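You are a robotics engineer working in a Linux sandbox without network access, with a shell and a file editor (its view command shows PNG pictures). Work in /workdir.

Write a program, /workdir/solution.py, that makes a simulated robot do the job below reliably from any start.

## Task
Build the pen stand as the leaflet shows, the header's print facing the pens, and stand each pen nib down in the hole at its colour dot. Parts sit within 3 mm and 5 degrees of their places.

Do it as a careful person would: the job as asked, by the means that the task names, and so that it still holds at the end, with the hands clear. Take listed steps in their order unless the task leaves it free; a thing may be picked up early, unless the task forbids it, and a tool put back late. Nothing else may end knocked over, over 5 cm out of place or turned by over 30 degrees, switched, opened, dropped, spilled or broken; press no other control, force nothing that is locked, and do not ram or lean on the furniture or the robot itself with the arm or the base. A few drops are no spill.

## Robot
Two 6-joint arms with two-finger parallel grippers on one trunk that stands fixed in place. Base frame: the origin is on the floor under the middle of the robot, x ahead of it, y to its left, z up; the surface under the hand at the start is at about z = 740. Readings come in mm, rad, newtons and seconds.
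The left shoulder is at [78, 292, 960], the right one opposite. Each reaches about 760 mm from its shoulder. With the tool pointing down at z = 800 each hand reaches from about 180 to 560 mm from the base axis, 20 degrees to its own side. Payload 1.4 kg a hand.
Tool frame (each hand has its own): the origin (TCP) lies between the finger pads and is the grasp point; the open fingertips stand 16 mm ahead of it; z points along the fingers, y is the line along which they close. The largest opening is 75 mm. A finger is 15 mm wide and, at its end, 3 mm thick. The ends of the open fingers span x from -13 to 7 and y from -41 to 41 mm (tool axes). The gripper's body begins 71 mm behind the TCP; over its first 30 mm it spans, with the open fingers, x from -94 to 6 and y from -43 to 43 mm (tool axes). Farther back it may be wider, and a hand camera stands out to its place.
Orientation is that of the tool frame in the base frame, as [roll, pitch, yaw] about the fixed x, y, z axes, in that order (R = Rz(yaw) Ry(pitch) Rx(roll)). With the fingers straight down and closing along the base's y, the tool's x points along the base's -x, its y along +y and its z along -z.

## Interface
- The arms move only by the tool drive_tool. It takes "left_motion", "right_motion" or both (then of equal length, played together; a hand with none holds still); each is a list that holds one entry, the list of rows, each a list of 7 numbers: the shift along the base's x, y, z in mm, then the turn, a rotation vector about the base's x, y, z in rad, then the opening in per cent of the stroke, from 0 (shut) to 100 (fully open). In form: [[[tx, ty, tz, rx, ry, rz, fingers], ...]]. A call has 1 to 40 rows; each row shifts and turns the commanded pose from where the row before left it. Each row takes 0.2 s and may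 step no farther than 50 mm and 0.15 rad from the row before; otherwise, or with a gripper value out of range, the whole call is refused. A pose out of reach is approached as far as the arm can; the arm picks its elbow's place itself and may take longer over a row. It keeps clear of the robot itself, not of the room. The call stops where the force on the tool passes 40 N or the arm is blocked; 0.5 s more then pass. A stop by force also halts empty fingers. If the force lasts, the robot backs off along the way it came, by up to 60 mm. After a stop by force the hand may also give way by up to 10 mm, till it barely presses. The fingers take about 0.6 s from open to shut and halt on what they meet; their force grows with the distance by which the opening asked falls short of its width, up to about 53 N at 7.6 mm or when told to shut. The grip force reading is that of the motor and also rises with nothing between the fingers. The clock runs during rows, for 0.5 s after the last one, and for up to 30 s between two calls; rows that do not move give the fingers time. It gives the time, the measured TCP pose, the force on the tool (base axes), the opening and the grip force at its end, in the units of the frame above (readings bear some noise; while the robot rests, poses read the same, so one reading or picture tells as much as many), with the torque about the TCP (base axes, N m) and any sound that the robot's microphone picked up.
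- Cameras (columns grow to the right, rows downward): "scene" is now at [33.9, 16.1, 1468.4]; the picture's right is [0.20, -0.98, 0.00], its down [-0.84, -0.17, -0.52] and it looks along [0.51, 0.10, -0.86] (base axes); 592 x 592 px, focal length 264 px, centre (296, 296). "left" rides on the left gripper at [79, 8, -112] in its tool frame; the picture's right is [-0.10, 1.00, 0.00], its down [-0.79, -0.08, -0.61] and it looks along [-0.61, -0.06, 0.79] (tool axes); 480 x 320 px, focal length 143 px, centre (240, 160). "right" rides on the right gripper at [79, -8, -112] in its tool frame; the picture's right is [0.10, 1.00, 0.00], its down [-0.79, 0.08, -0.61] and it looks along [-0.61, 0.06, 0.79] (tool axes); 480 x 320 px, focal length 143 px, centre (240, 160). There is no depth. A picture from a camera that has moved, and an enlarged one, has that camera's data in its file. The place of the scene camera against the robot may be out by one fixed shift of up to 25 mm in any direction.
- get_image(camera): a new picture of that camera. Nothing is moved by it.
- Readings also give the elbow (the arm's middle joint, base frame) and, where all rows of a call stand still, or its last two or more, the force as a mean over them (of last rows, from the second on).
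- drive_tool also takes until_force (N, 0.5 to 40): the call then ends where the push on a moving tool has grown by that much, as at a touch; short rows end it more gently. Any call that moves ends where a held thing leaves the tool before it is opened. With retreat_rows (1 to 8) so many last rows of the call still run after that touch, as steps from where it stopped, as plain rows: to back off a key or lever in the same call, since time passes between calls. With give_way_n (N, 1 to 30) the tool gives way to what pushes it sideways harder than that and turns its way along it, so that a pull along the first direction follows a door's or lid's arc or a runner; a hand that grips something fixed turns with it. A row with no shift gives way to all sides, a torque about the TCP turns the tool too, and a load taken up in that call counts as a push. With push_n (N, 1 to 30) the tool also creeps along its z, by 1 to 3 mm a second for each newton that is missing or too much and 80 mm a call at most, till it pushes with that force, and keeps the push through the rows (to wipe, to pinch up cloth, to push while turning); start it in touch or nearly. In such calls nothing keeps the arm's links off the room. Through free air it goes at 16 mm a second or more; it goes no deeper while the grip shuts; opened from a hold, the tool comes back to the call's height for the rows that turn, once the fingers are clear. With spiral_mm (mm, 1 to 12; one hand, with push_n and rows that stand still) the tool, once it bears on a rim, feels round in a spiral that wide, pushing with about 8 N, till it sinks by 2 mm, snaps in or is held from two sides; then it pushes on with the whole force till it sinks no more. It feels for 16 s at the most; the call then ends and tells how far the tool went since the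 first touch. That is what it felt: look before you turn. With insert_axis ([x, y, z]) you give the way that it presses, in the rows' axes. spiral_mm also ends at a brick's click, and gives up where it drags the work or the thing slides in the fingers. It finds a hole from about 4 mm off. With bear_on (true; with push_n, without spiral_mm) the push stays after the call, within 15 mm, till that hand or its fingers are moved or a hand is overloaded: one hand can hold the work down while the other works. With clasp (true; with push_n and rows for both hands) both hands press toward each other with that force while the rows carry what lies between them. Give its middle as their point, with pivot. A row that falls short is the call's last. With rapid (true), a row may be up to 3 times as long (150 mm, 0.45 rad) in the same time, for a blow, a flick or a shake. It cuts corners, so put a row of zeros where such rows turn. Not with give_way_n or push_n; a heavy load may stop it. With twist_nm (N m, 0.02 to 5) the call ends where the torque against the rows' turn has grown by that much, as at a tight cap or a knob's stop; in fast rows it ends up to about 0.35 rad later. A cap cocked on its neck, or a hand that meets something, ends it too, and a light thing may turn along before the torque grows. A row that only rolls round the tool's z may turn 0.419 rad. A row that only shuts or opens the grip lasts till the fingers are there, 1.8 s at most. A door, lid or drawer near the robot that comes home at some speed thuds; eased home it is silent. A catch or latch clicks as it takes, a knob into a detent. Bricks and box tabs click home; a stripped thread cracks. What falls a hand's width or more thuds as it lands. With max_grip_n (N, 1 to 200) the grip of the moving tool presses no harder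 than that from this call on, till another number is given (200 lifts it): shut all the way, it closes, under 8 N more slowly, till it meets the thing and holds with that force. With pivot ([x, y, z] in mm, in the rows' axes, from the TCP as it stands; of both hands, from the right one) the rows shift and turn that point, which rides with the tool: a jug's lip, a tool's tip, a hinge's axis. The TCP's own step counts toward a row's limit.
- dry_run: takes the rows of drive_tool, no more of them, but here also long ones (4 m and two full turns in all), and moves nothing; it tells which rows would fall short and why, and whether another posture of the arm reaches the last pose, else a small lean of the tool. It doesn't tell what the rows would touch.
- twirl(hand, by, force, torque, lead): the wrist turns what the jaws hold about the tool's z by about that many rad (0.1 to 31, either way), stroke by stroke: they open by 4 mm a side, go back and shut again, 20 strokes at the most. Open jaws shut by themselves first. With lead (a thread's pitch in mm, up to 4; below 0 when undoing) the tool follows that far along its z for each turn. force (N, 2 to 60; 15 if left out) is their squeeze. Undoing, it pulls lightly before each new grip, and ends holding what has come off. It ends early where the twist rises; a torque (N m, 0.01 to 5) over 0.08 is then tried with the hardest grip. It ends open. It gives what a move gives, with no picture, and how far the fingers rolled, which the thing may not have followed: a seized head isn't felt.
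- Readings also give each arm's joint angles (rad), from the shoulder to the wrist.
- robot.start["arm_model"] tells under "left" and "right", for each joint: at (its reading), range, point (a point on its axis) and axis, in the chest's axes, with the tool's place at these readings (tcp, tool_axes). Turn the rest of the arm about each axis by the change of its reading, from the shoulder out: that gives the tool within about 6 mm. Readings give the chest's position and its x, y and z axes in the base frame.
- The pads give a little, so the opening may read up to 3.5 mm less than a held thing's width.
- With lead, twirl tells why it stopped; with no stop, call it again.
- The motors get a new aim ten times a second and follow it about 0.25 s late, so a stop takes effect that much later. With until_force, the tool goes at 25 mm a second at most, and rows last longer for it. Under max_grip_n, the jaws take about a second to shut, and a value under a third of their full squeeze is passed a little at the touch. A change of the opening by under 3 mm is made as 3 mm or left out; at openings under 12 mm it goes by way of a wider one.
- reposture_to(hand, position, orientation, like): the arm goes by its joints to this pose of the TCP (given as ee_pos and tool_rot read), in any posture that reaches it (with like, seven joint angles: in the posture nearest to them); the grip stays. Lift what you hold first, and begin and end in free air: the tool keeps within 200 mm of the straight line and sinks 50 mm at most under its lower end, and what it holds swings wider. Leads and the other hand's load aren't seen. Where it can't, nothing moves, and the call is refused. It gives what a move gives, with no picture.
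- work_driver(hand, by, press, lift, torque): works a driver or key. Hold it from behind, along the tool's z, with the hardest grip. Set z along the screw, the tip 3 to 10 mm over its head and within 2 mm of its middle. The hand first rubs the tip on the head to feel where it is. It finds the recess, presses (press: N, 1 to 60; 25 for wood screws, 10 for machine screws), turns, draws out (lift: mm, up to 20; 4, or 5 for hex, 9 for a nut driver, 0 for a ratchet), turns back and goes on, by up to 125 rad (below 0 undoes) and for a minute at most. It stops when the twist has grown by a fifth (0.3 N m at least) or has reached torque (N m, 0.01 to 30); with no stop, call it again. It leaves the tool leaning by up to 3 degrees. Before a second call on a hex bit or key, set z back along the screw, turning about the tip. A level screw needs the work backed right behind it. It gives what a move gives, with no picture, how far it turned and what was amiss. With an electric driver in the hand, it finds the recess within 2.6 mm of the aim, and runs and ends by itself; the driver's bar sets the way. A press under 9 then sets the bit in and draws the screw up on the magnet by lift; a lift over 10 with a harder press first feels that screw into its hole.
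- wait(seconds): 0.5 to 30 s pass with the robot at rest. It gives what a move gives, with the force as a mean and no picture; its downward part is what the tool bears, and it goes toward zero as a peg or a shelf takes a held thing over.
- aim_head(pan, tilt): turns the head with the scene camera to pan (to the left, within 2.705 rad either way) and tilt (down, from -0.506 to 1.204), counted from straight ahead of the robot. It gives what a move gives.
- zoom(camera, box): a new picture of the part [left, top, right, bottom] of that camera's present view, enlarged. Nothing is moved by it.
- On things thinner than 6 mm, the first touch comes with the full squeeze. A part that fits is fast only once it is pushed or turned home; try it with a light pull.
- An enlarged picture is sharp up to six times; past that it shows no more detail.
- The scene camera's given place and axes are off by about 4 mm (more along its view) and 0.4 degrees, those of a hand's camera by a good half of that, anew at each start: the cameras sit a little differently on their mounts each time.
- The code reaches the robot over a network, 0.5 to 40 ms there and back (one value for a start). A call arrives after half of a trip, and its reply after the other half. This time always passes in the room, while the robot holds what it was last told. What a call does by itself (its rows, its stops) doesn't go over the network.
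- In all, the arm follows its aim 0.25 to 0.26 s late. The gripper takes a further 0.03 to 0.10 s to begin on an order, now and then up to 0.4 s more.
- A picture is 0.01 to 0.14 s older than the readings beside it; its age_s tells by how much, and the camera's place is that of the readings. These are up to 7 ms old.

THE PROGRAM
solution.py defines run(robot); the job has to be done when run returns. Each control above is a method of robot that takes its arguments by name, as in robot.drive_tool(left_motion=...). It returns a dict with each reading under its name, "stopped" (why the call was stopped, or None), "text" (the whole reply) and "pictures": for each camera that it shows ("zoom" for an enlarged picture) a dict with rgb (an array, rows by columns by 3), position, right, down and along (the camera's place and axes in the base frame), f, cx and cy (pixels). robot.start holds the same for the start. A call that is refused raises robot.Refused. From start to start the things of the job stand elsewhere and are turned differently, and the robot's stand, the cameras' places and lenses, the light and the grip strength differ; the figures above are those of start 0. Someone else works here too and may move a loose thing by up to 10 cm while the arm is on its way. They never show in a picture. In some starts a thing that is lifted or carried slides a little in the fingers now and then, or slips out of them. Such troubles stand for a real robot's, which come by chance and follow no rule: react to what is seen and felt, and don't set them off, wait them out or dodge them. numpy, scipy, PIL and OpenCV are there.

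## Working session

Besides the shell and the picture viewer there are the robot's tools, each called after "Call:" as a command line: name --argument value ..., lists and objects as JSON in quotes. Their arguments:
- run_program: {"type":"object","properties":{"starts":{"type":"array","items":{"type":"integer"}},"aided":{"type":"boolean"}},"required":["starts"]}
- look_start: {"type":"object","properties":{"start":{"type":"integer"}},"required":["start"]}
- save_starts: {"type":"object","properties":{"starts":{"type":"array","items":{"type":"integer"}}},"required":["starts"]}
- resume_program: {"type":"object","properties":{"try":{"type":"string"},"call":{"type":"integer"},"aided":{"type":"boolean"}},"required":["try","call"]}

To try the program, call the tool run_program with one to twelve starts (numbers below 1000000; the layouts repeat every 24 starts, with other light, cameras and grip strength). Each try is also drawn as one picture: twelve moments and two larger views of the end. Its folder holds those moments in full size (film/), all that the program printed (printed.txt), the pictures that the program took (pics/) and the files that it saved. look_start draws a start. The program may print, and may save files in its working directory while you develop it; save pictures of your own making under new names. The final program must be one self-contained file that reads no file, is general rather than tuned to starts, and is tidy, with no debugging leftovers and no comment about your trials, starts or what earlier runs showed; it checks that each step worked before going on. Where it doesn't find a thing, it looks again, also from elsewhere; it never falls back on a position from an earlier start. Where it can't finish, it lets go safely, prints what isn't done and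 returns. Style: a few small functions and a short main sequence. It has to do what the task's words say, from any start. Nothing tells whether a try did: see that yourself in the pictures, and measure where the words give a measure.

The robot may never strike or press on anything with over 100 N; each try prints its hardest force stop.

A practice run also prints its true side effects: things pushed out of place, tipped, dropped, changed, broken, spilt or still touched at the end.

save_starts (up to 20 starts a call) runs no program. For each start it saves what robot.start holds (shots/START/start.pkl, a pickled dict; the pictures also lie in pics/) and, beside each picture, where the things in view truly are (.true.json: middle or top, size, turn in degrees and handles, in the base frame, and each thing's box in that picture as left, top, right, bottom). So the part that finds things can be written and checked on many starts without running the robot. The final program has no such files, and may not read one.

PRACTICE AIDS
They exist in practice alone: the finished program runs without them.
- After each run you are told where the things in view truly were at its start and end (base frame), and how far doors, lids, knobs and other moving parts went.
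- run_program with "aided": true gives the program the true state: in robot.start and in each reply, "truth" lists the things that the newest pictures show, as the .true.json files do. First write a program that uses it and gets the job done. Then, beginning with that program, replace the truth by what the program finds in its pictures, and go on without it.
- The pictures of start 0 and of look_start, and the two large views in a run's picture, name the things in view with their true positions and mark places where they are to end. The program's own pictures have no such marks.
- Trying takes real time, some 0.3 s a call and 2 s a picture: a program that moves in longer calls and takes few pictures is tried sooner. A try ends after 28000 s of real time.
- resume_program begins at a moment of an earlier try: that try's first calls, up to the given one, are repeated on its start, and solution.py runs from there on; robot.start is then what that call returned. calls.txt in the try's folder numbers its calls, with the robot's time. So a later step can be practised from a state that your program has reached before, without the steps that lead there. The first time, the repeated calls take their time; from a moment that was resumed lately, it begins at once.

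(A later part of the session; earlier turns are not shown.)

```bash
cd /workdir; cat src/kin.py src/shapes.py src/arm.py
```

```text
import collections
import contextlib
import functools
import itertools
import numpy as np
import cv2
from scipy.linalg import block_diag
from scipy.optimize import linear_sum_assignment
from scipy.spatial import ConvexHull
from scipy.spatial.transform import Rotation as Rot

# ---------------------------------------------------------------- frames

X, Y, Z = np.eye(3)
DOWN = np.diag([-1.0, 1.0, -1.0])
TABLE = 740.0


def rx(a):
    return np.array([[1, 0, 0], [0, np.cos(a), -np.sin(a)], [0, np.sin(a), np.cos(a)]])


def ry(a):
    return np.array([[np.cos(a), 0, np.sin(a)], [0, 1, 0], [-np.sin(a), 0, np.cos(a)]])


def rz(a):
    return np.array([[np.cos(a), -np.sin(a), 0], [np.sin(a), np.cos(a), 0], [0, 0, 1]])


def expm(v):
    return cv2.Rodrigues(np.array(v, float))[0]


def rotvec(R):
    return Rot.from_matrix(R).as_rotvec()


def pose(p=(0, 0, 0), R=np.eye(3)):
    T = np.eye(4)
    T[:3, :3], T[:3, 3] = R, p
    return T


def flat(x, y, yaw, z=TABLE):
    return pose((x, y, z), rz(yaw))


def up(height):
    return pose((0, 0, height))


def back(distance):
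    return pose((0, 0, -distance))


def yaw_of(T):
    return np.arctan2(T[1, 0], T[0, 0])


def level(T):
    """The nearest pose that lies flat on the table."""
    return flat(*T[:2, 3], yaw_of(T))


def inv(T):
    return pose(-T[:3, :3].T @ T[:3, 3], T[:3, :3].T)


def apply(T, P):
    return np.asarray(P, float) @ T[:3, :3].T + T[:3, 3]


def twist(T):
    return np.r_[T[:3, 3], rotvec(T[:3, :3])]


def blend(A, B, t):
    return pose(A[:3, 3] + t * (B[:3, 3] - A[:3, 3]), expm(t * rotvec(B[:3, :3] @ A[:3, :3].T)) @ A[:3, :3])


def offset(A, B, points):
    """How far the points lie apart in two poses: sideways, and higher in the first."""
    d = apply(A, points) - apply(B, points)
    return norm(d[:, :2]).max(), d[:, 2].max()


def norm(v):
    return np.linalg.norm(v, axis=-1)


def unit(v):
    return np.asarray(v, float) / np.maximum(norm(v), 1e-9)[..., None]


def wrap(a):
    return (a + np.pi) % (2 * np.pi) - np.pi


# ---------------------------------------------------------------- arm kinematics

SIGN = {'left': -1, 'right': 1}
LOW = np.array([-2.583, -1.536, 0.45, -1.536, 0.035, -2.059])
HIGH = np.array([3.019, 2.059, 3.054, 1.536, 3.107, 2.059])


def link_frames(hand, q):
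    """The frames of the six links; the last one is the tool's."""
    s = SIGN[hand]
    T1 = pose((60, -300 * s, 960), rz(s * q[0]))
    T2 = T1 @ pose((20, 0, 0), ry(q[1]))
    T3 = T2 @ pose((0, 0, 264), ry(q[2]))
    T4 = T3 @ pose((-60, 0, 245), ry(q[3]))
    T5 = T4 @ pose((0, 0, 74), rx(s * (q[4] - np.pi / 2)))
    return np.stack([T1, T2, T3, T4, T5, T5 @ pose(R=rz(s * q[5])) @ pose((44, 0, 166.3))])


def fk(hand, q):
    return link_frames(hand, q)[-1]


def ik(hand, T):
    """Joint angles for one tool pose or an array of them; far outside the ranges where there are none."""
    s, fore = SIGN[hand], np.hypot(60, 245)
    x, z = T[..., :3, 0], T[..., :3, 2]
    w = T[..., :3, 3] - 44 * x - 166.3 * z - (60, -300 * s, 960)
    yaw = np.arctan2(w[..., 1], w[..., 0])
    c, n = np.cos(yaw), np.sin(yaw)
    xr, xt, zr, zt = (v[..., 0] * a + v[..., 1] * b for v in (x, z) for a, b in ((c, n), (-n, c)))
    pitch, side = np.arctan2(zr, z[..., 2]) % (2 * np.pi), np.arcsin(np.clip(-zt, -1, 1))
    sp, cp = np.sin(pitch), np.cos(pitch)
    roll = np.arctan2(xt * np.cos(side) + (xr * sp + x[..., 2] * cp) * np.sin(side), xr * cp - x[..., 2] * sp)
    r, h = np.hypot(w[..., 0], w[..., 1]) - 20 - 74 * sp, w[..., 2] - 74 * cp
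    bend = (r * r + h * h - 264 ** 2 - fore ** 2) / (2 * 264 * fore)
    e = np.arccos(np.clip(bend, -1, 1))
    q2 = np.arctan2(r, h) - np.arctan2(fore * np.sin(e), 264 + fore * np.cos(e))
    q3 = e + np.arctan2(60, 245) - np.maximum(bend - 1, 0)
    return np.stack([s * yaw, q2, q3, pitch - q2 - q3, np.pi / 2 + s * side, s * roll], -1)


def slack(q):
    """How far the joints are from the ends of their ranges."""
    return np.minimum(q - LOW, HIGH - q).min(-1)




# ---------------------------------------------------------------- shapes

def directions(vectors):
    """Eight unit vectors that hold each of the given directions once at least."""
    vectors = unit(vectors)
    first = ~np.tril(np.abs(vectors @ vectors.T) > 0.999, -1).any(1)
    return np.resize(vectors[first], (8, 3))


class Solid:
    """The convex hull of up to sixteen points."""

    def __init__(self, points):
        points = np.array(points, float)
        hull = ConvexHull(points)
        self.corners, self.faces = np.resize(points, (16, 3)), np.unique(hull.equations.round(5), axis=0)
        self.spots = points[hull.simplices].mean(1)
        self.centre = (points.min(0) + points.max(0)) / 2
        self.radius = norm(points - self.centre).max()
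        normals = self.faces[:, :3]
        on = np.abs(points @ normals.T + self.faces[:, 3]) < 0.01
        i, j = np.nonzero(np.triu(on.astype(int) @ on.T > 1, 1))
        self.axes = np.vstack([directions(normals), directions(points[i] - points[j])])


def box(xs, ys, zs):
    return Solid([(x, y, z) for x in xs for y in ys for z in zs])


def rod(x, y, r, zs):
    return Solid([(x + r * np.cos(a), y + r * np.sin(a), z) for a in np.arange(8) * np.pi / 4 for z in zs])


def rect(x, y, w, h, z):
    return [(x + i * w / 2, y + j * h / 2, z) for i, j in ((-1, -1), (1, -1), (1, 1), (-1, 1))]


class Shape:
    """The solids that a thing fills, spots that show its colour, and sample points on its edges.

    A sample holds its place, the edge's direction, the normals of the two faces that meet there,
    the direction to the brighter side if that is known, and a radius if it is the outline of a rod.
    """

    def __init__(self, *solids):
        self.samples = np.zeros((0, 16))
        self.fill(*solids)

    def fill(self, *solids):
        self.solids = solids
        self.corners, self.axes = np.stack([s.corners for s in solids]), np.stack([s.axes for s in solids])
        self.middle, self.spots = (self.corners.min((0, 1)) + self.corners.max((0, 1))) / 2, np.vstack([s.spots for s in solids])
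        return self

    def at(self, T):
        """The corners and axes of the solids in a pose."""
        return np.concatenate([apply(T, self.corners), self.axes @ T[:3, :3].T], 1)

    def edge(self, a, b, n1, n2, bright=(0, 0, 0), radius=0, step=5):
        a, b = np.array(a, float), np.array(b, float)
        n = max(1, round(norm(b - a) / step))
        rows = [[*(a + (i + 0.5) / n * (b - a)), *unit(b - a), *n1, *n2, *bright, radius] for i in range(n)]
        self.samples = np.vstack([self.samples, rows])
        return self

    def prism(self, loop, normal, depth, bright=0, step=5):
        """A flat outline, anticlockwise about its normal, drawn out by depth against that normal."""
        top = np.array(loop, float)
        ahead, down = np.roll(top, -1, 0), -depth * normal
        outs = unit(np.cross(ahead - top, normal))
        for a, b, out, before in zip(top, ahead, outs, np.roll(outs, 1, 0)):
            self.edge(a, b, normal, out, -out * bright, step=step)
            self.edge(a + down, b + down, -normal, out, step=step)
            self.edge(a, a + down, out, before, step=step)
        return self

    def opening(self, loop, bright=1, step=5):
        """The chamfered rim of an opening in a top face. It shows sharply only from the side that hides its wall."""
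        loop = np.array(loop, float)
        for a, b in zip(loop, np.roll(loop, -1, 0)):
            out = unit(np.cross(b - a, Z))
            self.edge(a, b, unit(out + 0.2 * Z), unit(out + 0.2 * Z), out * bright, step=step)
        return self

    def bore(self, x, y, z, r, bright=1):
        return self.opening([(x + r * np.cos(a), y + r * np.sin(a), z) for a in np.arange(16) * np.pi / 8], bright)


def gap(A, B, far=40.0):
    """A close lower bound, up to far, on the distance between two sets of placed solids."""
    a, b = A[:, :16], B[:, :16]
    i, j = np.nonzero(np.maximum(a.min(1)[:, None] - b.max(1), b.min(1) - a.max(1)[:, None]).max(2) < far)
    if not len(i):
        return far
    across = np.cross(A[i, 24:, None], B[j, None, 24:]).reshape(len(i), -1, 3)
    axes = unit(np.concatenate([A[i, 16:24], B[j, 16:24], across + 1e-7], 1)).transpose(0, 2, 1)
    a, b = a[i] @ axes, b[j] @ axes
    return min(far, np.maximum(a.min(1) - b.max(1), b.min(1) - a.max(1)).max(1).min())


FRONT_HOLES, BACK_HOLES, SPARE_HOLES = (-46, 0, 46), (-30, 30), (-84, -42, 0, 42, 84)


def slab(w, d, h, bright=0):
    return Shape(box((-w / 2, w / 2), (-d / 2, d / 2), (0, h))).prism(rect(0, 0, w, d, h), Z, h, bright)


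def base_shape():
    s = slab(196, 140, 22, bright=1)
    for opening in ((-80, -10, 7.6, 82.6), (80, -10, 7.6, 82.6), (0, 56, 122.6, 5.6), (0, 18, 134.6, 44.6)):
        s.opening(rect(*opening, 22))
    for x in FRONT_HOLES:
        s.bore(x, -38, 22, 7.1)
    return s.fill(box((-98, 98), (-70, 70), (0, 14)), box((-98, 98), (-70, -3.5), (14, 22)), box((-98, 98), (39.5, 70), (14, 22)),
                  box((-98, -66.5), (-4, 40), (14, 22)), box((66.5, 98), (-4, 40), (14, 22)))


def panel_shape():
    outline = [(-40, 0), (40, 0), (40, 15), (54, 15), (54, 107), (39, 107), (39, 117), (17, 117), (17, 107), (2, 107),
               (2, 65), (-17, 65), (-17, 75), (-39, 75), (-39, 65), (-52, 65), (-52, 15), (-40, 15)]
    fields = (((-40, 40), (0, 15)), ((-52, 54), (15, 65)), ((2, 54), (65, 107)), ((17, 39), (107, 117)), ((-39, -17), (65, 75)))
    return Shape(*(box((-2.5, 2.5), *f) for f in fields)).prism([(2.5, y, z) for y, z in outline], X, 5, step=4)


def header_shape():
    outline = [(-60, 0), (60, 0), (60, 15), (75, 15), (75, 240), (-75, 240), (-75, 15), (-60, 15)]
    s = Shape(box((-60, 60), (-1.5, 1.5), (0, 15)), box((-75, 75), (-1.5, 1.5), (15, 240)))
    return s.prism([(x, -1.5, z) for x, z in outline], -Y, 3).edge((-75, -1.5, 185), (75, -1.5, 185), -Y, -Y, -Z)


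def block_shape():
    s = slab(132, 42, 46)
    for x in BACK_HOLES:
        s.bore(x, 0, 46, 7.1)
    return s


def plate_shape(holes):
    s = slab(184, 46, 6)
    for x in (-80, 80):
        s.opening(rect(x, 0, 5.6, 22.6, 5), bright=0, step=3)
    for x in holes:
        s.bore(x, 0, 5, 6.1, bright=0)
    return s


def pen_shape():
    s = Shape(rod(0, 0, 5.5, (0, 148)))
    s.spots = rod(0, 0, 5.5, (128, 140)).corners
    nib = [(z, z + 2, 0.36 * z - 0.1) for z in (4, 6, 8, 10)]
    for (low, high, r), side in itertools.product((*nib, (15, 48, 5.4), (48, 118, 5), (118, 145, 5.5)), (-1, 1)):
        s.edge((0, 0, low), (0, 0, high), Z, Z, radius=r * side, step=4 if r == 5 else 2)
    for z, r, facing in ((12.3, 4, None), (48, 5.2, None), (118, 5.5, None), (145.5, 5.4, Z)):
        ring = [r * rz(a)[0] + z * Z for a in np.arange(13) * np.pi / 6]
        for a, b in zip(ring, ring[1:]):
            out = unit(np.cross(Z, b - a))
            s.edge(a, b, out, out if facing is None else facing)
    return s


def rest_shape():
    s = Shape(box((-66, -54), (-75, 75), (0, 14)), box((54, 66), (-75, 75), (0, 14)), box((-54, 54), (-8, 8), (0, 7)))
    return s.prism(rect(-60, 0, 12, 150, 14), Z, 14, 1).prism(rect(60, 0, 12, 150, 14), Z, 14, 1)


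def leaflet_shape():
    sheet = np.array([(-214, 60, 0), (214, 60, 0), (214, 218, 268), (-214, 218, 268)], float)
    normal = unit(np.cross(X, sheet[3] - sheet[0]))
    return Shape(Solid([*sheet, *(sheet[2:] * (1, 1, 0))])).prism(sheet, normal, 1, bright=1, step=12)


def finger_shape(side):
    def part(*outline):
        return Solid([(x, side * y, z) for x, z, thick in outline for y in (0, thick)])
    s = Shape(part((-5, 16, 2.5), (6, 16, 2.5), (7, -8, 6), (-27, -8, 6)), part((7, -8, 6), (-27, -8, 6), (7, -60, 26), (-70, -60, 26)),
              part((-50, -36, 17), (-95, -60, 27), (-95, -72, 27), (7, -72, 27), (7, -60, 27)))
    for line in (((7.1, 20.9, -48), (6.8, 7.8, -16)), ((6.2, 5.7, -4), (6.1, 2.7, 13)),
                 ((-43.6, 1.7, -30), (-21.9, 0.3, -6)), ((-17.3, 0, 0), (-5.5, 0, 12))):
        s.edge(*np.multiply(line, (1, side, 1)), X, -Z, step=2.5)
    return s


def palm_shape(side):
    lens = Solid(apply(pose((88, 8 * side, -119), ry(-0.657)), box((-12, 12), (-12, 12), (-12, 10)).corners[:8]))
    return Shape(box((-95, 6), (-45, 45), (-92, -63)), rod(-44, 0, 33, (-196, -92)), box((-95, -70), (-16, 16), (-112, -92)),
                 box((-15, 80), (4 * side - 7, 4 * side + 7), (-128, -117)), lens)


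LINKS = (Shape(box((-45, 55), (-48, 48), (-65, 35))), Shape(box((-38, 38), (-40, 40), (70, 295))),
         Shape(box((-95, -25), (-36, 36), (20, 275)), box((-60, 35), (-36, 36), (-35, 60))),
         Shape(Solid(apply(pose((0, 0, 74), ry(np.pi / 2)), rod(0, 0, 32, (-103, -30)).corners)),
               Solid([(x, y, z) for y in (-34, 34) for x, z in ((32, -25), (-25, -32), (-60, 10), (-60, 74), (0, 74), (32, 25))])))


def spread(shift, turn):
    """A pose's covariance, from its deviations in mm and degrees."""
    return np.diag(np.r_[np.broadcast_to(shift, 3), np.radians(np.broadcast_to(turn, 3))] ** 2 + 1e-12)


class Body:
    """A frame, fixed to its parent or to the room, with the covariance of its pose and perhaps a shape."""

    def __init__(self, local, shape=None, parent=None, name='', doubt=spread(0, 0)):
        self.local, self.shape, self.parent, self.name, self.doubt = local, shape, parent, name, doubt

    @property
    def T(self):
        return self.local if self.parent is None else self.parent.T @ self.local

    def chain(self):
        return [self] + (self.parent.chain() if self.parent else [])

    def attach(self, parent):
        self.local, self.parent = inv(parent.T) @ self.T if parent else self.T, parent

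    def loosen(self, shift, turn, frame=np.eye(4)):
        """Add to the doubt, along and about the axes of a frame that is given in the body's own."""
        R = frame[:3, :3]
        A = np.block([[R, np.cross(frame[:3, 3], R.T).T], [0 * R, R]])
        self.doubt = self.doubt + A @ spread(shift, turn) @ A.T

    def root(self):
        return np.linalg.cholesky(self.doubt)

    def learn(self, z, cov):
        self.doubt = self.root() @ cov @ self.root().T + spread(0.05, 0.02)


def solids_of(bodies):
    return np.concatenate([b.shape.at(b.T) for b in bodies])


# ---------------------------------------------------------------- the arms

STROKE = 75.0
SHAKE, STICKING = 1.9, np.radians([0.1, 0.45, -0.45, 0.25, 0.4, 0.2])
LEVERS = np.array([450, 450, 380, 280, 220, 150])
ROOM = Shape(box((0, 1000), (-900, 900), (600, TABLE)), box((-100, 162), (-430, 430), (860, 895)), box((-60, 50), (-50, 50), (895, 1500)),
             box((0, 1000), (690, 900), (600, 1100)), box((0, 1000), (-900, -690), (600, 1100))).at(np.eye(4))


class Trouble(Exception):
    """A step went wrong and has to be begun again."""


def eased(n):
    t = np.arange(1, n + 1) / n
    return t * t * (3 - 2 * t)


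def row_between(A, B):
    return np.r_[B[:3, 3] - A[:3, 3], rotvec(B[:3, :3] @ A[:3, :3].T)]


class Arm(Body):
    """An arm. As a body it is the tool where it truly stands: the readings, put right by six joint offsets and a shift."""

    def __init__(self, robot, hand):
        super().__init__(np.eye(4), palm_shape(-SIGN[hand]), name=hand + ' hand')
        self.robot, self.hand, self.q, self.opening, self.calibrated = robot, hand, None, STROKE, False
        self.other = self.load = self.plan = None
        self.bias, self.doubt = np.zeros(9), np.diag(np.r_[np.radians([0.8, 0.5, 0.8, 2.5, 2.2, 2.5]), 15, 13, 4] ** 2)
        self.fingers = {side: Body(np.eye(4), finger_shape(side), self) for side in (-1, 1)}
        self.links = [Body(np.eye(4), shape) for shape in LINKS]
        self.read(robot.start)
        self.aim, self.trim, self.gain = self.reading, np.zeros(6), 0.85
        self.mount = inv(self.reading) @ camera_pose(robot.start['pictures'][hand])
        self.camera = Body(self.mount, parent=self, name=hand, doubt=spread((1.5, 1.5, 3.5), 0.1))

    def bodies(self):
        return [self, *self.fingers.values(), *self.links]

    def frames(self, q):
        return pose(self.bias[6:]) @ link_frames(self.hand, q + self.bias[:6])

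    def joints(self, T):
        """The joint readings at which the tool truly stands at T."""
        return ik(self.hand, pose(-self.bias[6:]) @ T) - self.bias[:6]

    def read(self, reply):
        self.reading = pose(reply[self.hand + '_ee_pos'], Rot.from_euler('xyz', reply[self.hand + '_tool_rot']).as_matrix())
        self.width, q = reply[self.hand + '_gripper_width'], ik(self.hand, self.reading)
        moved = 0 if self.q is None else norm((q - self.q) * LEVERS)
        self.doubt[:6, :6] += np.eye(6) * np.radians(1) ** 2 * (moved / 8000 + 0.004 * min(moved / 3, 1))
        self.assume(q)

    def stir(self, scale):
        self.doubt[:6, :6] += np.eye(6) * np.radians(0.04 * scale) ** 2

    def assume(self, q):
        """Put the arm's bodies where these joint readings have them."""
        self.q = q
        *links, _, self.local = self.frames(q)
        for body, T in zip(self.links, links):
            body.local = T
        for side, finger in self.fingers.items():
            finger.local = pose((0, side * self.width / 2, 0))

    def slopes(self):
        """How the tool moves, in its own axes, with each of the nine errors."""
        T = self.frames(self.q)[-1]
        turns = [twist(inv(T) @ self.frames(self.q + dq)[-1]) * 1e4 for dq in np.eye(6) / 1e4]
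        return np.column_stack(turns + [np.r_[axis, 0, 0, 0] for axis in T[:3, :3]])

    def root(self):
        return self.slopes() @ np.linalg.cholesky(self.doubt)

    def learn(self, z, cov):
        L, J = np.linalg.cholesky(self.doubt), self.slopes()
        self.bias = self.bias + L @ z
        self.bias += L @ np.linalg.pinv(J @ L) @ twist(inv(self.frames(self.q)[-1]) @ self.local)
        self.doubt = L @ cov @ L.T
        self.assume(self.q)

    def solids(self, q, opening):
        """The solids of the fingers, of the palm and of the links."""
        *links, _, T = self.frames(q)
        fingers = [f.shape.at(T @ pose((0, side * opening / 2, 0))) for side, f in self.fingers.items()]
        return np.concatenate(fingers), self.shape.at(T), np.concatenate([s.at(L) for s, L in zip(LINKS, links)])

    def room(self, q, obstacles):
        """How much room the arm and its load have at these joint readings."""
        fingers, palm, links = self.solids(q, self.width)
        hand = [fingers, palm] + ([self.load.shape.at(self.frames(q)[-1] @ self.load.local)] if self.load else [])
        return min(gap(np.concatenate(hand + [links[1:]]), obstacles, 60), gap(np.concatenate(hand), links[:2], 60))

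    def play(self, path):
        """Drive through poses that are given as readings, and come to rest."""
        path = path + path[-1:] * 2
        for start in range(0, len(path), 40):
            poses = [self.aim] + path[start:start + 40]
            rows = [[*map(float, row_between(A, B)), self.opening / STROKE * 100] for A, B in zip(poses, poses[1:])]
            reply = self.robot.drive_tool(**{self.hand + '_motion': [rows]})
            self.read(reply)
            self.other.read(reply)
            self.aim = poses[-1]
            why = reply['stopped'] or next((reply[key] for key in reply if 'out of reach' in key), None)
            if why:
                self.aim = self.reading
                raise Trouble(f'the {self.name} stopped: {why}')

    def sweep(self, route):
        """Move through joint readings, easing into each of them."""
        path = []
        for a, b in zip([ik(self.hand, self.aim)] + route, route):
            for n in itertools.count(2 + int(norm((b - a) * LEVERS) / 60)):
                poses = [fk(self.hand, a + t * (b - a)) for t in (0, *eased(n))]
                steps = np.array([row_between(A, B) for A, B in zip(poses, poses[1:])])
                if norm(steps[:, :3]).max() < 42 and norm(steps[:, 3:]).max() < 0.135:
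                    break
            path += poses[1:]
        self.trim, self.gain = np.zeros(6), 0.85
        self.play(path)

    def command(self, T, shake=0):
        """The pose to ask for so that the tool comes to T."""
        q = self.joints(T)
        if slack(q) < 0.015:
            raise Trouble(f'the {self.name} cannot reach there')
        return fk(self.hand, (q + self.trim + shake * STICKING).clip(LOW + 0.004, HIGH - 0.004))

    def intended(self):
        """The true pose that the tool is aiming at."""
        return self.frames(ik(self.hand, self.aim) - self.trim)[-1]

    def trace(self, poses, shake=0):
        """Move through true poses. Small shakes of the joints, which die away at the end, free them from their friction."""
        shakes = shake * np.r_[np.ones(len(poses)), 1, 0.9, 0.8, 0.7, 0.6, 0][:None if shake else len(poses)]
        shakes[::2] *= -1
        self.play([self.command(T, k) for T, k in zip([*poses] + [poses[-1]] * 6, shakes)])

    def slide(self, T, pace=10, shake=0):
        """Move straight to T by so many mm a row."""
        start = self.intended()
        step = row_between(start, T)
        self.trace([blend(start, T, t) for t in eased(1 + int(max(norm(step[:3]), 300 * norm(step[3:])) / pace + 0.6))], shake)

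    def settle(self, T, within, points=((0, 0, 16),), pace=10, tries=4):
        """Bring the tool to T until the given points, which ride with it, are within so many mm of their places."""
        for _ in range(tries):
            self.slide(T, pace, SHAKE)
            error = norm(apply(self.T, points) - apply(T, points)).max()
            log('    settle', self.hand, p6(inv(T) @ self.T), round(error, 1), np.degrees(self.trim))  #DBG
            if error < within:
                return
            self.trim, self.gain = (self.trim + self.gain * (self.joints(T) - self.q)).clip(-0.03, 0.03), max(0.55 * self.gain, 0.3)

    def grip(self, opening):
        self.opening = min(opening, STROKE)
        self.play([self.aim])

    def holds(self, width):
        return max(0.6, width - 4.5) < self.width < width + 3

    def relax(self):
        """Aim at the pose that the tool has, so that it presses on nothing."""
        self.slide(self.T)


class Router:
    """Finds joint readings that lead an arm to a goal in free, straight stretches. Near the two ends less margin will do."""

    def __init__(self, arm, goal, obstacles, margin):
        self.arm, self.goal, self.obstacles, self.margin, self.rng = arm, goal, obstacles, margin, np.random.default_rng()
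        self.ends = [(q, arm.room(q, obstacles) - 2) for q in (arm.q, goal)]

    def advance(self, a, b):
        """The share of a stretch that is free."""
        length, t = norm((b - a) * LEVERS) + 1e-6, 0
        while t < 1:
            q = a + t * (b - a)
            need = min([self.margin] + [room + 0.12 * norm((q - end) * LEVERS) for end, room in self.ends])
            spare = self.arm.room(q, self.obstacles) - need
            if spare < 0:
                return max(0, t - 25 / length)
            t += (7 + spare) / length
        return 1

    def grow(self, tree, target):
        way = min(tree, key=lambda w: norm((w[-1] - target) * LEVERS))
        t = self.advance(way[-1], target)
        if t > 0:
            tree.append(way + [way[-1] + t * (target - way[-1])])
        return t

    def explore(self):
        """Grow a random tree from each end until they meet."""
        trees = [[self.arm.q]], [[self.goal]]
        for i in range(700):
            tree, other = trees[i % 2], trees[1 - i % 2]
            target = tree[self.rng.integers(len(tree))][-1] + self.rng.normal(size=6) / LEVERS * self.rng.uniform(20, 140)
            if self.grow(tree, target.clip(LOW + 0.06, HIGH - 0.06)) and self.grow(other, tree[-1][-1]) == 1:
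                return self.shorten(trees[0][-1] + trees[1][-1][-2::-1])
        return None

    def shorten(self, route):
        """Cut corners, then leave out every stop that isn't needed."""
        for _ in range(12 if len(route) > 2 else 0):
            i, (s, t) = self.rng.integers(1, len(route) - 1), self.rng.uniform(0.2, 1, 2)
            a, b = route[i] + s * (route[i - 1] - route[i]), route[i] + t * (route[i + 1] - route[i])
            if self.advance(a, b) == 1:
                route[i:i + 1] = [a, b]
        stops = [0]
        while (here := stops[-1]) < len(route) - 1:
            stops.append(next(k for k in range(len(route) - 1, here, -1) if k == here + 1 or self.advance(route[here], route[k]) == 1))
        return [route[k] for k in stops]

    def cost(self, route):
        """The hand's way should be short and low, and stay well over the table."""
        P = np.array([fk(self.arm.hand, q)[:3, 3] for a, b in zip(route, route[1:]) for q in np.linspace(a, b, 8)])
        return norm(np.diff(P, axis=0)).sum() + P[:, 2].max() + 3 * max(0, 300 - P[:, 0].min()) + 20 * len(route)

    def route(self):
        """The stops of the best of several ways, or None. A load is worth more tries."""
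        if self.advance(self.arm.q, self.goal) == 1:
            return [self.goal]
        routes = list(itertools.takewhile(bool, (self.explore() for _ in range(12 if self.arm.load else 3))))
        return min(routes, key=self.cost)[1:] if routes else None
```

```bash
cd /workdir; cat src/vis.py src/cell.py
```

```text
# ---------------------------------------------------------------- fitting shapes to pictures

def hidden(eye, points, bodies, own=None):
    """Which points the bodies cover from the eye; its own housing covers nothing."""
    out = np.zeros(len(points), bool)
    for body in bodies:
        T = inv(body.T)
        start = apply(T, eye)
        rays = apply(T, points) - start
        length = norm(rays)
        for solid in body.shape.solids:
            to = solid.centre - start
            near = np.flatnonzero(~out & (to @ to - (rays @ to / length).clip(0, length) ** 2 < (solid.radius + 1) ** 2))
            if len(near):
                rate = rays[near] @ solid.faces[:, :3].T
                t = -(solid.faces[:, :3] @ start + solid.faces[:, 3] + (0.4 if body is own else -0.8)) / np.where(rate == 0, 1e-9, rate)
                enter, leave = np.where(rate < 0, t, 0).max(1).clip(25 / length[near]), np.where(rate >= 0, t, 9).min(1)
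                out[near] = enter < np.minimum(leave, 1 - 0.3 / length[near])
    return out


def camera_pose(pic):
    u, _, v = np.linalg.svd(np.stack([pic['right'], pic['down'], pic['along']], 1))
    return pose(pic['position'], u @ v)


class View:
    """A picture, and the body of the camera that took it."""

    def __init__(self, pic, camera):
        self.camera, self.f, self.c = camera, float(pic['f']), np.array([pic['cx'], pic['cy']], float) - 0.5
        self.rgb, self._maps = np.asarray(pic['rgb'], np.float32), None
        self.size, self.taken = np.array(self.rgb.shape[1::-1]), np.zeros(self.rgb.shape[:2], np.uint8)

    def project(self, P):
        Q = apply(inv(self.camera.T), P)
        return Q[..., :2] / np.maximum(Q[..., 2:], 1) * self.f + self.c

    def sample(self, uv):
        uv = uv.astype(np.float32)
        return cv2.remap(self.rgb, uv[..., 0], uv[..., 1], cv2.INTER_LINEAR, borderMode=cv2.BORDER_REPLICATE)

    def colour(self, points, scene=(), own=None):
        """The median colour of those points that the camera sees."""
        uv = self.project(points)
        seen = (uv > 0).all(1) & (uv < self.size - 1).all(1) & ~hidden(self.camera.T[:3, 3], points, scene, own)
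        return np.median(self.sample(uv[None, seen])[0], 0) if seen.any() else np.zeros(3)

    def discount(self, bodies, printed):
        """Mark the edges that known bodies account for, and all that is printed on some of them."""
        for e in (Edges(self, body, bodies) for body in bodies):
            half = e.tangent * 3 * self.f / norm(e.P - self.camera.T[:3, 3])[:, None]
            cv2.polylines(self.taken, list(np.rint(np.stack([e.uv - half, e.uv + half], 1)).astype(np.int32)), False, 1, 3)
            if e.body in printed and len(e.uv) > 2:
                cv2.fillConvexPoly(self.taken, cv2.convexHull(np.rint(e.uv).astype(np.int32)), 1)

    def miss(self, uv, normal):
        """The distance in pixels from each point to the nearest edge that runs across its normal."""
        if self._maps is None:
            soft = cv2.GaussianBlur(np.sqrt(self.rgb + 20) * 20, (0, 0), 1.05)
            gx, gy = (cv2.Sobel(soft, cv2.CV_32F, i, 1 - i) for i in (1, 0))
            top = (gx * gx + gy * gy).argmax(2)[..., None]
            gx, gy = (np.take_along_axis(g, top, 2)[..., 0] for g in (gx, gy))
            edges = cv2.Canny(gx.astype(np.int16), gy.astype(np.int16), 14, 26, L2gradient=True) > 255 * self.taken
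            turn = np.arctan2(gy, gx) / np.pi * 8
            self._maps = np.stack([cv2.distanceTransform((~edges | (np.abs((turn - k + 4) % 8 - 4) > 0.9)).astype(np.uint8), cv2.DIST_L2, 3)
                                   for k in range(8)])
            self._maps[:, [0, -1]] = self._maps[:, :, [0, -1]] = 99
        at = np.rint(uv).astype(np.int32).clip(0, self.size - 1)
        return self._maps[np.round(np.arctan2(normal[:, 1], normal[:, 0]) / np.pi * 8).astype(int) % 8, at[..., 1], at[..., 0]]


class Edges:
    """The visible edge samples of one body in one view, and how they move with the free bodies."""

    def __init__(self, view, body, scene=(), free=(), keep=None):
        T, C, samples = body.T, view.camera.T, body.shape.samples
        P = apply(T, samples[:, :3])
        along, n1, n2, bright = (samples[:, i:i + 3] @ T[:3, :3].T for i in (3, 6, 9, 12))
        P = P + samples[:, 15:] * unit(np.cross(along, P - C[:3, 3]))
        if keep is None:
            back, uv = unit(C[:3, 3] - P), view.project(P)
            keep = (np.maximum((back * n1).sum(1), (back * n2).sum(1)) > 0.08) | (samples[:, 15] != 0)
            keep &= ((P - C[:3, 3]) @ C[:3, 2] > 20) & (uv > 3).all(1) & (uv < view.size - 4).all(1)
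            keep &= np.abs((back * along).sum(1)) < 0.97
            keep[keep] = ~hidden(C[:3, 3], P[keep], scene, body)
        self.view, self.body, self.keep, self.P = view, body, keep, P[keep]
        self.uv, Q = view.project(self.P), apply(inv(C), self.P)
        D = (np.eye(3)[:2] - Q[:, :2, None] / Q[:, 2:, None] * Z) * view.f / Q[:, 2:, None] @ C[:3, :3].T
        self.tangent = unit(np.einsum('nij,nj->ni', D, along[keep]))
        self.normal = self.tangent[:, ::-1] * (-1, 1)
        self.sign = np.sign(np.einsum('ni,nij,nj->n', self.normal, D, bright[keep]))
        self.motion = np.zeros((len(Q), 2, 6 * len(free)))
        for k, b in enumerate(free):
            sense = (b in body.chain()) - (b in view.camera.chain())
            if sense:
                R, arms = b.T[:3, :3], self.P - b.T[:3, 3]
                self.motion[:, :, 6 * k:6 * k + 3] = sense * D @ R
                self.motion[:, :, 6 * k + 3:6 * k + 6] = sense * D @ np.cross(R.T, arms[:, None]).transpose(0, 2, 1)
        self.J = np.einsum('ni,nik->nk', self.normal, self.motion)

    def measure(self, reach):
        """The offset in pixels to the likeliest edge in the picture, and how clear that edge is."""
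        if not len(self.uv):
            return np.zeros(0), np.zeros(0)
        s = np.arange(-reach - 1.5, reach + 1.6, 0.5)
        line = self.uv[:, None] + s[:, None] * self.normal[:, None]
        profile = sum(self.view.sample(line + t * self.tangent[:, None]) for t in (-2, -1, 0, 1, 2)) / 5
        slope = (profile[:, 4:] - profile[:, :-4] + profile[:, 3:-1] - profile[:, 1:-3]) / 3
        g = np.sqrt((slope ** 2).mean(2))
        a, b, c = g[:, :-2], g[:, 1:-1], g[:, 2:]
        at = s[3:-3] + 0.25 * (a - c) / np.minimum(a - 2 * b + c, -1e-6)
        clear = b * b / (b * b + 16) * ((b >= a) & (b > c)) * np.where(slope[:, 1:-1].sum(2) * self.sign[:, None] < 0, 0.1, 1)
        pick = (clear * b ** 0.25 / (1 + (at / (0.5 * reach)) ** 2)).argmax(1)[:, None]
        return np.take_along_axis(at, pick, 1)[:, 0].clip(-reach, reach), np.take_along_axis(clear, pick, 1)[:, 0]


class Fit:
    """Moves the free bodies, within their doubts, until the edges lie on those in the pictures."""

    def __init__(self, free, scene):
        self.free, self.scene, self.start = list(free), scene, [b.local for b in free]
        self.roots = [b.root() for b in free]
        self.S = block_diag(*self.roots)
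        self.z, self.cov, self.sets = np.zeros(self.S.shape[1]), np.eye(self.S.shape[1]), []

    def put(self, z):
        self.z = z
        for body, T, d in zip(self.free, self.start, (self.S @ z).reshape(-1, 6)):
            body.local = T @ pose(d[:3], expm(d[3:]))

    def search(self, view, bodies):
        """A random search from coarse to fine."""
        sets = [Edges(view, b, self.scene, self.free) for b in bodies]
        uv, normal, J = (np.concatenate([getattr(e, k) for e in sets]) for k in ('uv', 'normal', 'motion'))
        if len(uv) < 8:
            return
        rng = np.random.default_rng(0)
        some, root = rng.permutation(len(uv))[:160], np.linalg.cholesky(self.cov + 1e-12 * np.eye(len(self.z)))
        uv, normal, J = uv[some], normal[some], (J[some] @ self.S @ root).reshape(2 * len(some), -1)
        U, px, V = np.linalg.svd(J / np.sqrt(len(uv)), full_matrices=False)
        U, px, V = U[:, :6] * np.sqrt(len(uv)), px[:6] + 1e-9, V[:6]
        if px[0] < 1:
            return
        tries, tolerance = rng.normal(size=(2000, 6)) * px * 1.3 * (np.arange(2000) > 0)[:, None], max(px[0] * 0.5, 2.0)
        while True:
            cost = np.minimum(view.miss(uv + (tries @ U.T).reshape(len(tries), -1, 2), normal) / tolerance, 1).mean(1)
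            best = distinct(tries[np.argsort(cost + 0.006 * ((tries / px) ** 2).sum(1))[:400]], 0.5 * tolerance, 12)
            if tolerance < 1.6:
                return self.put(self.z + root @ V.T @ (best[0] / px))
            tries = np.repeat(best, 80, 0)
            size = rng.uniform(0.3, 1, (len(tries), 1)) * (np.arange(len(tries)) % 80 > 0)[:, None]
            tries += rng.normal(size=tries.shape) * np.minimum(0.45 * tolerance, px) * size
            tolerance *= 0.7

    def refine(self, reaches):
        for reach in reaches:
            self.sets = [Edges(e.view, e.body, free=self.free, keep=e.keep) for e in self.sets]
            found = [e.measure(reach) for e in self.sets]
            d, clear = (np.concatenate(v) for v in zip(*found))
            J, dz = np.concatenate([e.J for e in self.sets]) @ self.S, np.zeros(len(self.z))
            for _ in range(5):
                weight = clear / (1 + ((d - J @ dz) / (0.3 * reach)) ** 2) ** 2
                self.cov = np.linalg.inv(J.T * weight @ J + np.eye(len(dz)))
                dz = self.cov @ (J.T @ (weight * d) - self.z)
            self.put(self.z + dz)
        for e, (d, clear) in zip(self.sets, found):
            e.hits = (np.abs(d - e.J @ self.S @ dz) < 1.2) & (clear > 0.25)

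    def add(self, view, *bodies):
        self.search(view, bodies)
        self.sets += [Edges(view, b, self.scene) for b in bodies]
        self.refine((5, 3, 2, 2))
        return self

    def support(self, *bodies, view=None, unseen=0):
        """The share of the bodies' visible samples that found an edge. With few samples it tends to the value for unseen."""
        hits = np.concatenate([[]] + [e.hits for e in self.sets if e.body in bodies and view in (None, e.view)])
        return (hits.sum() + 8 * unseen) / (len(hits) + 8)

    def undo(self):
        self.put(0 * self.z)

    def keep(self):
        ends = np.cumsum([root.shape[1] for root in self.roots])
        for body, a, b in zip(self.free, np.r_[0, ends], ends):
            body.learn(self.z[a:b], self.cov[a:b, a:b])


def distinct(rows, apart, most):
    """The first rows that lie apart from each other."""
    kept = []
    while len(rows) and len(kept) < most:
        kept.append(rows[0])
        rows = rows[norm(rows - rows[0]) > apart]
    return np.array(kept)


def scan_table(view, group, rests, yaws):
    """The likeliest poses of a group's first body anywhere on the table, in any of its ways of resting."""
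    body, found, rng = group[0], [], np.random.default_rng(0)
    shifts = np.stack(np.meshgrid(*[np.arange(-135, 136, 9)] * 2, [0]), -1).reshape(-1, 3)
    for (k, rest), yaw, x, y in itertools.product(enumerate(rests), np.radians(yaws), (290, 560), (-410, -137, 137, 410)):
        body.local = flat(x, y, yaw) @ rest
        sets = [Edges(view, b, group) for b in group]
        P, normal = np.vstack([e.P for e in sets]), np.vstack([e.normal for e in sets])
        some = rng.permutation(len(P))[:70]
        if len(some) > 10:
            cost = np.minimum(view.miss(view.project(P[some] + shifts[:, None]), normal[some]) / (view.f / 90), 1).mean(1)
            found += [(cost[i], x + shifts[i, 0], y + shifts[i, 1], 80 * np.cos(yaw), 80 * np.sin(yaw), 99 * k) for i in np.argsort(cost)[:4]]
    return [flat(x, y, np.arctan2(s, c)) @ rests[round(k / 99)] for x, y, c, s, k in distinct(np.array(sorted(found))[:, 1:], 22, 12)]


# ---------------------------------------------------------------- the things of the job

WHITE, GREEN, BLUE, WOOD = (200, 203, 210), (60, 145, 130), (92, 132, 152), (150, 112, 72)
TABLE_TOP = np.array(rect(450, 0, 560, 1000, TABLE) + rect(800, 0, 0, 600, 1010))
AWAY = pose((-3000, 0, 3000))
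HALF_TURNS = np.stack([flat(0, 0, a, 0) for a in (0, np.pi)])
ALL_TURNS = np.stack([flat(0, 0, a, 0) for a in np.arange(24) * np.pi / 12])
Grip = collections.namedtuple('Grip', 'pose merit width')


def grips(width, points, turns, tilts, middle=(0, 0), depths=(16,), frame=np.eye(4)):
    """Tool poses on a thing, with the fingertips past the point by the depth. Upright, deep and near the middle is best."""
    return [Grip(frame @ pose(p, rz(turn) @ ry(-tilt) @ DOWN) @ back(16 - depth),
                 depth / 200 - abs(tilt) / 8 - norm(p[:2] - middle) / 500, width)
            for p, turn, tilt, depth in itertools.product(np.array(points, float), np.radians(turns), np.radians(tilts), depths)]


def pinches(width, thickness, points, turns):
    """Grips on a thin thing that has fallen on its side, with the fingertips right down on the table."""
    depths = {tilt: (thickness / 2 + 0.5 - 6 * np.cos(np.radians(tilt))) / np.sin(np.radians(tilt)) for tilt in (52, 60, 68, 78, 90)}
    return [grip for tilt in depths for grip in grips(width, points, turns, (tilt, -tilt), points[0][:2], (depths[tilt],))]


class Slot(Body):
    """A place for a part, in a holder or on the table.

    The part comes to it from the approach. Over the last stretch, depth, it is guided; the very last bit, fall, it may slide by itself.
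    """

    def __init__(self, local, holder=None, approach=(0, 0, 25), depth=10, fall=0):
        super().__init__(local, parent=holder)
        self.approach, self.lift, self.depth, self.fall = pose(approach), approach[2], depth, fall

    def far(self):
        return self.T @ inv(self.local) @ self.approach @ self.local


class Thing(Body):
    """Something on the table, with its colour and the ways to grip it."""

    def __init__(self, name, shape, tint, grips=(), yaws=np.arange(0, 360, 7.5)):
        super().__init__(AWAY, shape, name=name)
        self.tint, self.grips, self.yaws, self.rests, self.fallen = tint, grips, yaws, [np.eye(4)], False

    def stir(self, scale):
        """Allow for what it may have moved since it was last seen."""
        if isinstance(self.parent, Arm):
            self.loosen(*scale * np.array([(1, 0.1, 1), (0.1, 0.5, 0.1)]), inv(self.local))
        elif self.parent:
            self.loosen(0.1 * scale, np.multiply(self.wobble, scale))
        elif self.fallen:
            self.loosen(0.7 * scale, 0.5 * scale, pose(self.shape.middle))
        else:
            self.loosen(*scale * np.array([(0.5, 0.5, 0.03), (0.02, 0.02, 0.2)]))


class Part(Thing):
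    """A thing that goes from its berth to its place in the stand, led by its guides. Its turns leave it looking the same."""

    def __init__(self, name, shape, tint, grips, berth, place, guides, turns=HALF_TURNS[:1], wobble=0.03, rests=(), spares=()):
        super().__init__(name, shape, tint, grips)
        self.place, self.guides, self.turns, self.wobble, self.spares = place, np.array(guides, float), turns, wobble, list(spares)
        self.lying = [pose(-R @ shape.middle * (1, 1, 0) - Z * (shape.corners @ R[2]).min(), R) for R in rests or [np.eye(3)]]
        self.sit(berth)

    def sit(self, slot):
        self.parent, self.local, self.berth = slot.parent, slot.local, slot

    def come_loose(self, T):
        """It is in no slot: it may lie in any way, and may need other grips."""
        self.berth = Slot(self.berth.T, approach=(0, 0, self.place.depth + 15))
        self.grips, self.rests = self.grips + self.spares * (not self.fallen), self.lying
        self.parent, self.local, self.fallen = None, T, True


def make_holders():
    rims = range(-30, 31, 10)
    back_rim = grips(31, [(x, 55, 22) for x in (-40, 0, 40)], (0, 180), rims, depths=(6,))
    side_rims = grips(31, [(x, 18, 22) for x in (-82, 82)], (90, 270), rims, depths=(6,))
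    return (Thing('base', base_shape(), WHITE, back_rim + side_rims),
            Thing('rack', slab(170, 170, 26, 1), WOOD, grips(22, [(x, -74, 26) for x in (-12, 8, 28)], (0, 180), rims, (0, -74), (8,))),
            Thing('plate rest', rest_shape(), WOOD), Thing('pen block', slab(220, 50, 40, 1), WOOD),
            Thing('leaflet', leaflet_shape(), WHITE, yaws=np.arange(-135, -45, 2)))


def make_panel(side, base, rack):
    points = [(0, 28, 102), (0, 28, 110), (0, 28, 116), (0, 14, 96), (0, 42, 96)]
    return Part(('right' if side > 0 else 'left') + ' side panel', panel_shape(), WHITE,
                grips(5, points, (90, -90), range(-45, 46, 9), (0, 12)) + grips(5, [(0, 20, 98)], (90, -90), range(-45, 46, 9), (0, 12), (28,)),
                Slot(flat(8, -60 if side > 0 else -5, side * np.pi / 2, 11), rack, (0, 0, 32), 15),
                Slot(pose((80 * side, -10, 7)), base, (0, 0, 34), 15), [(0, -40, 0), (0, 40, 0)],
                rests=[ry(np.pi / 2), ry(-np.pi / 2)], spares=pinches(52, 5, [(0, 28, 80), (0, 28, 95)], (0, 180)))


def make_block(base):
    def over(face):
        points = [(x, 0, 9) for x in (0, 20, -20, 40, -40)]
        return grips(42 + face % 2 * 4, points, (0,), range(-60, 61, 10), frame=pose((0, 0, 23), rx(face * np.pi / 2)))
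    return Part('step block', block_shape(), GREEN, over(0), Slot(AWAY), Slot(pose((0, 18, 16)), base, (0, 0, 120), 6),
                rect(0, 0, 132, 42, 0), HALF_TURNS, rests=[rx(0), rx(np.pi / 2), rx(np.pi), ry(np.pi / 2)], spares=over(1) + over(2) + over(3))


def make_header(base, rack):
    points = [(x, 0, z) for x in (0, 30, -30, 60, -60) for z in (222, 205, 190)] + [(x, 0, z) for x in (-62, 62) for z in (165, 135, 105)]
    return Part('header', header_shape(), WHITE, grips(3, points, (0, 180), range(-90, 91, 10)),
                Slot(pose((0, 54.5, 11), rx(-0.04)), rack, (0, 0, 24), 15), Slot(pose((0, 56, 7)), base, (0, 10, 29), 15),
                [(-60, 0, 0), (60, 0, 0)], wobble=(0.25, 0.03, 0.03), rests=[rx(np.pi / 2), rx(-np.pi / 2)])


def make_plate(name, holes, y, place, base, rest):
    points = [(s * x, 0, 3) for s in (1, -1) for x in (10, 35, 58, 68, 74, 80)]
    return Part(name, plate_shape(holes), BLUE, grips(46, points, (0,), range(-60, 61, 5), depths=(1.5, 3.5, 6)),
                Slot(pose((0, y, 14)), rest), Slot(pose(place), base, (0, -12, 28), 10, 4), [(-80, 0, 0), (80, 0, 0)], HALF_TURNS)


def make_pen(x, hole, base, tray):
    return Part('pen', pen_shape(), None, grips(11, [(0, 0, 132)], (0,), range(0, 71, 10)), Slot(pose((x, 0, 6)), tray, (0, 0, 50), 34, 4),
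                Slot(pose(hole), base, (0, 0, 98), 75, 4), [(0, 0, 0), (0, 0, 60)], ALL_TURNS, (0.25, 0.25, 0),
                rests=[ry(np.pi / 2)], spares=pinches(11, 11, [(0, 0, z) for z in (132, 108, 74)], (0,)))


def chroma(rgb):
    return (np.array(rgb) + 12) / (np.sum(rgb) + 36)


def on_table(shift, turn):
    return spread((shift, shift, 0), (0, 0, turn))


class Cell:
    """The robot and everything round it, as far as it is known. The parts are in the leaflet's order."""

    def __init__(self, robot):
        self.robot, self.arms, self.surveyed = robot, [Arm(robot, hand) for hand in SIGN], False
        self.arms[0].other, self.arms[1].other = self.arms[::-1]
        base, rack, rest, tray, _ = holders = self.base, self.rack, self.rest, self.tray, self.leaflet = make_holders()
        holes = [(x, 18, 44) for x in BACK_HOLES] + [(x, -38, 4) for x in FRONT_HOLES]
        self.block, self.header = make_block(base), make_header(base, rack)
        self.pens = [make_pen(x, hole, base, tray) for x, hole in zip(SPARE_HOLES, holes)]
        self.parts = [make_panel(1, base, rack), make_panel(-1, base, rack), self.block, self.header,
                      make_plate('front plate', FRONT_HOLES, 40, (0, -38, 72), base, rest),
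                      make_plate('back plate', BACK_HOLES, -40, (0, 18, 114), base, rest), *self.pens]
        self.things = [*holders, *self.parts]
        self.lenses, T = robot.start['pictures'], camera_pose(robot.start['pictures']['scene'])
        self.head = Body(pose(T[:3, 3]), doubt=spread((0, 0, 14), (0.4, 0.4, 0)))
        self.eye = Body(pose(R=T[:3, :3]), parent=self.head, name='scene')

    def group(self, thing):
        """A thing and what it holds; or a part, its holder and the rest that is in there."""
        holder = thing.parent or thing
        return [thing] + [t for t in self.things if t is not thing and holder in (t, t.parent)]

    def scene(self):
        return self.things + [b for arm in self.arms for b in arm.bodies()]

    def obstacles(self, *but):
        return np.concatenate([ROOM, solids_of([t for t in self.things if t not in but])])

    def shoot(self, camera, points, pad=8):
        """An enlarged picture of the given points."""
        whole = View(self.lenses[camera.name], camera)
        uv = whole.project(points).clip(0, whole.size)
        half = np.maximum(np.ptp(uv, axis=0) / 2 + pad, 40)
        half = np.minimum((half / whole.size).max(), 0.5) * whole.size
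        middle = ((uv.min(0) + uv.max(0)) / 2).clip(half, whole.size - half)
        reply = self.robot.zoom(camera=camera.name, box=[round(v) for v in (*(middle - half), *(middle + half))])
        return View(reply['pictures']['zoom'], camera)
```

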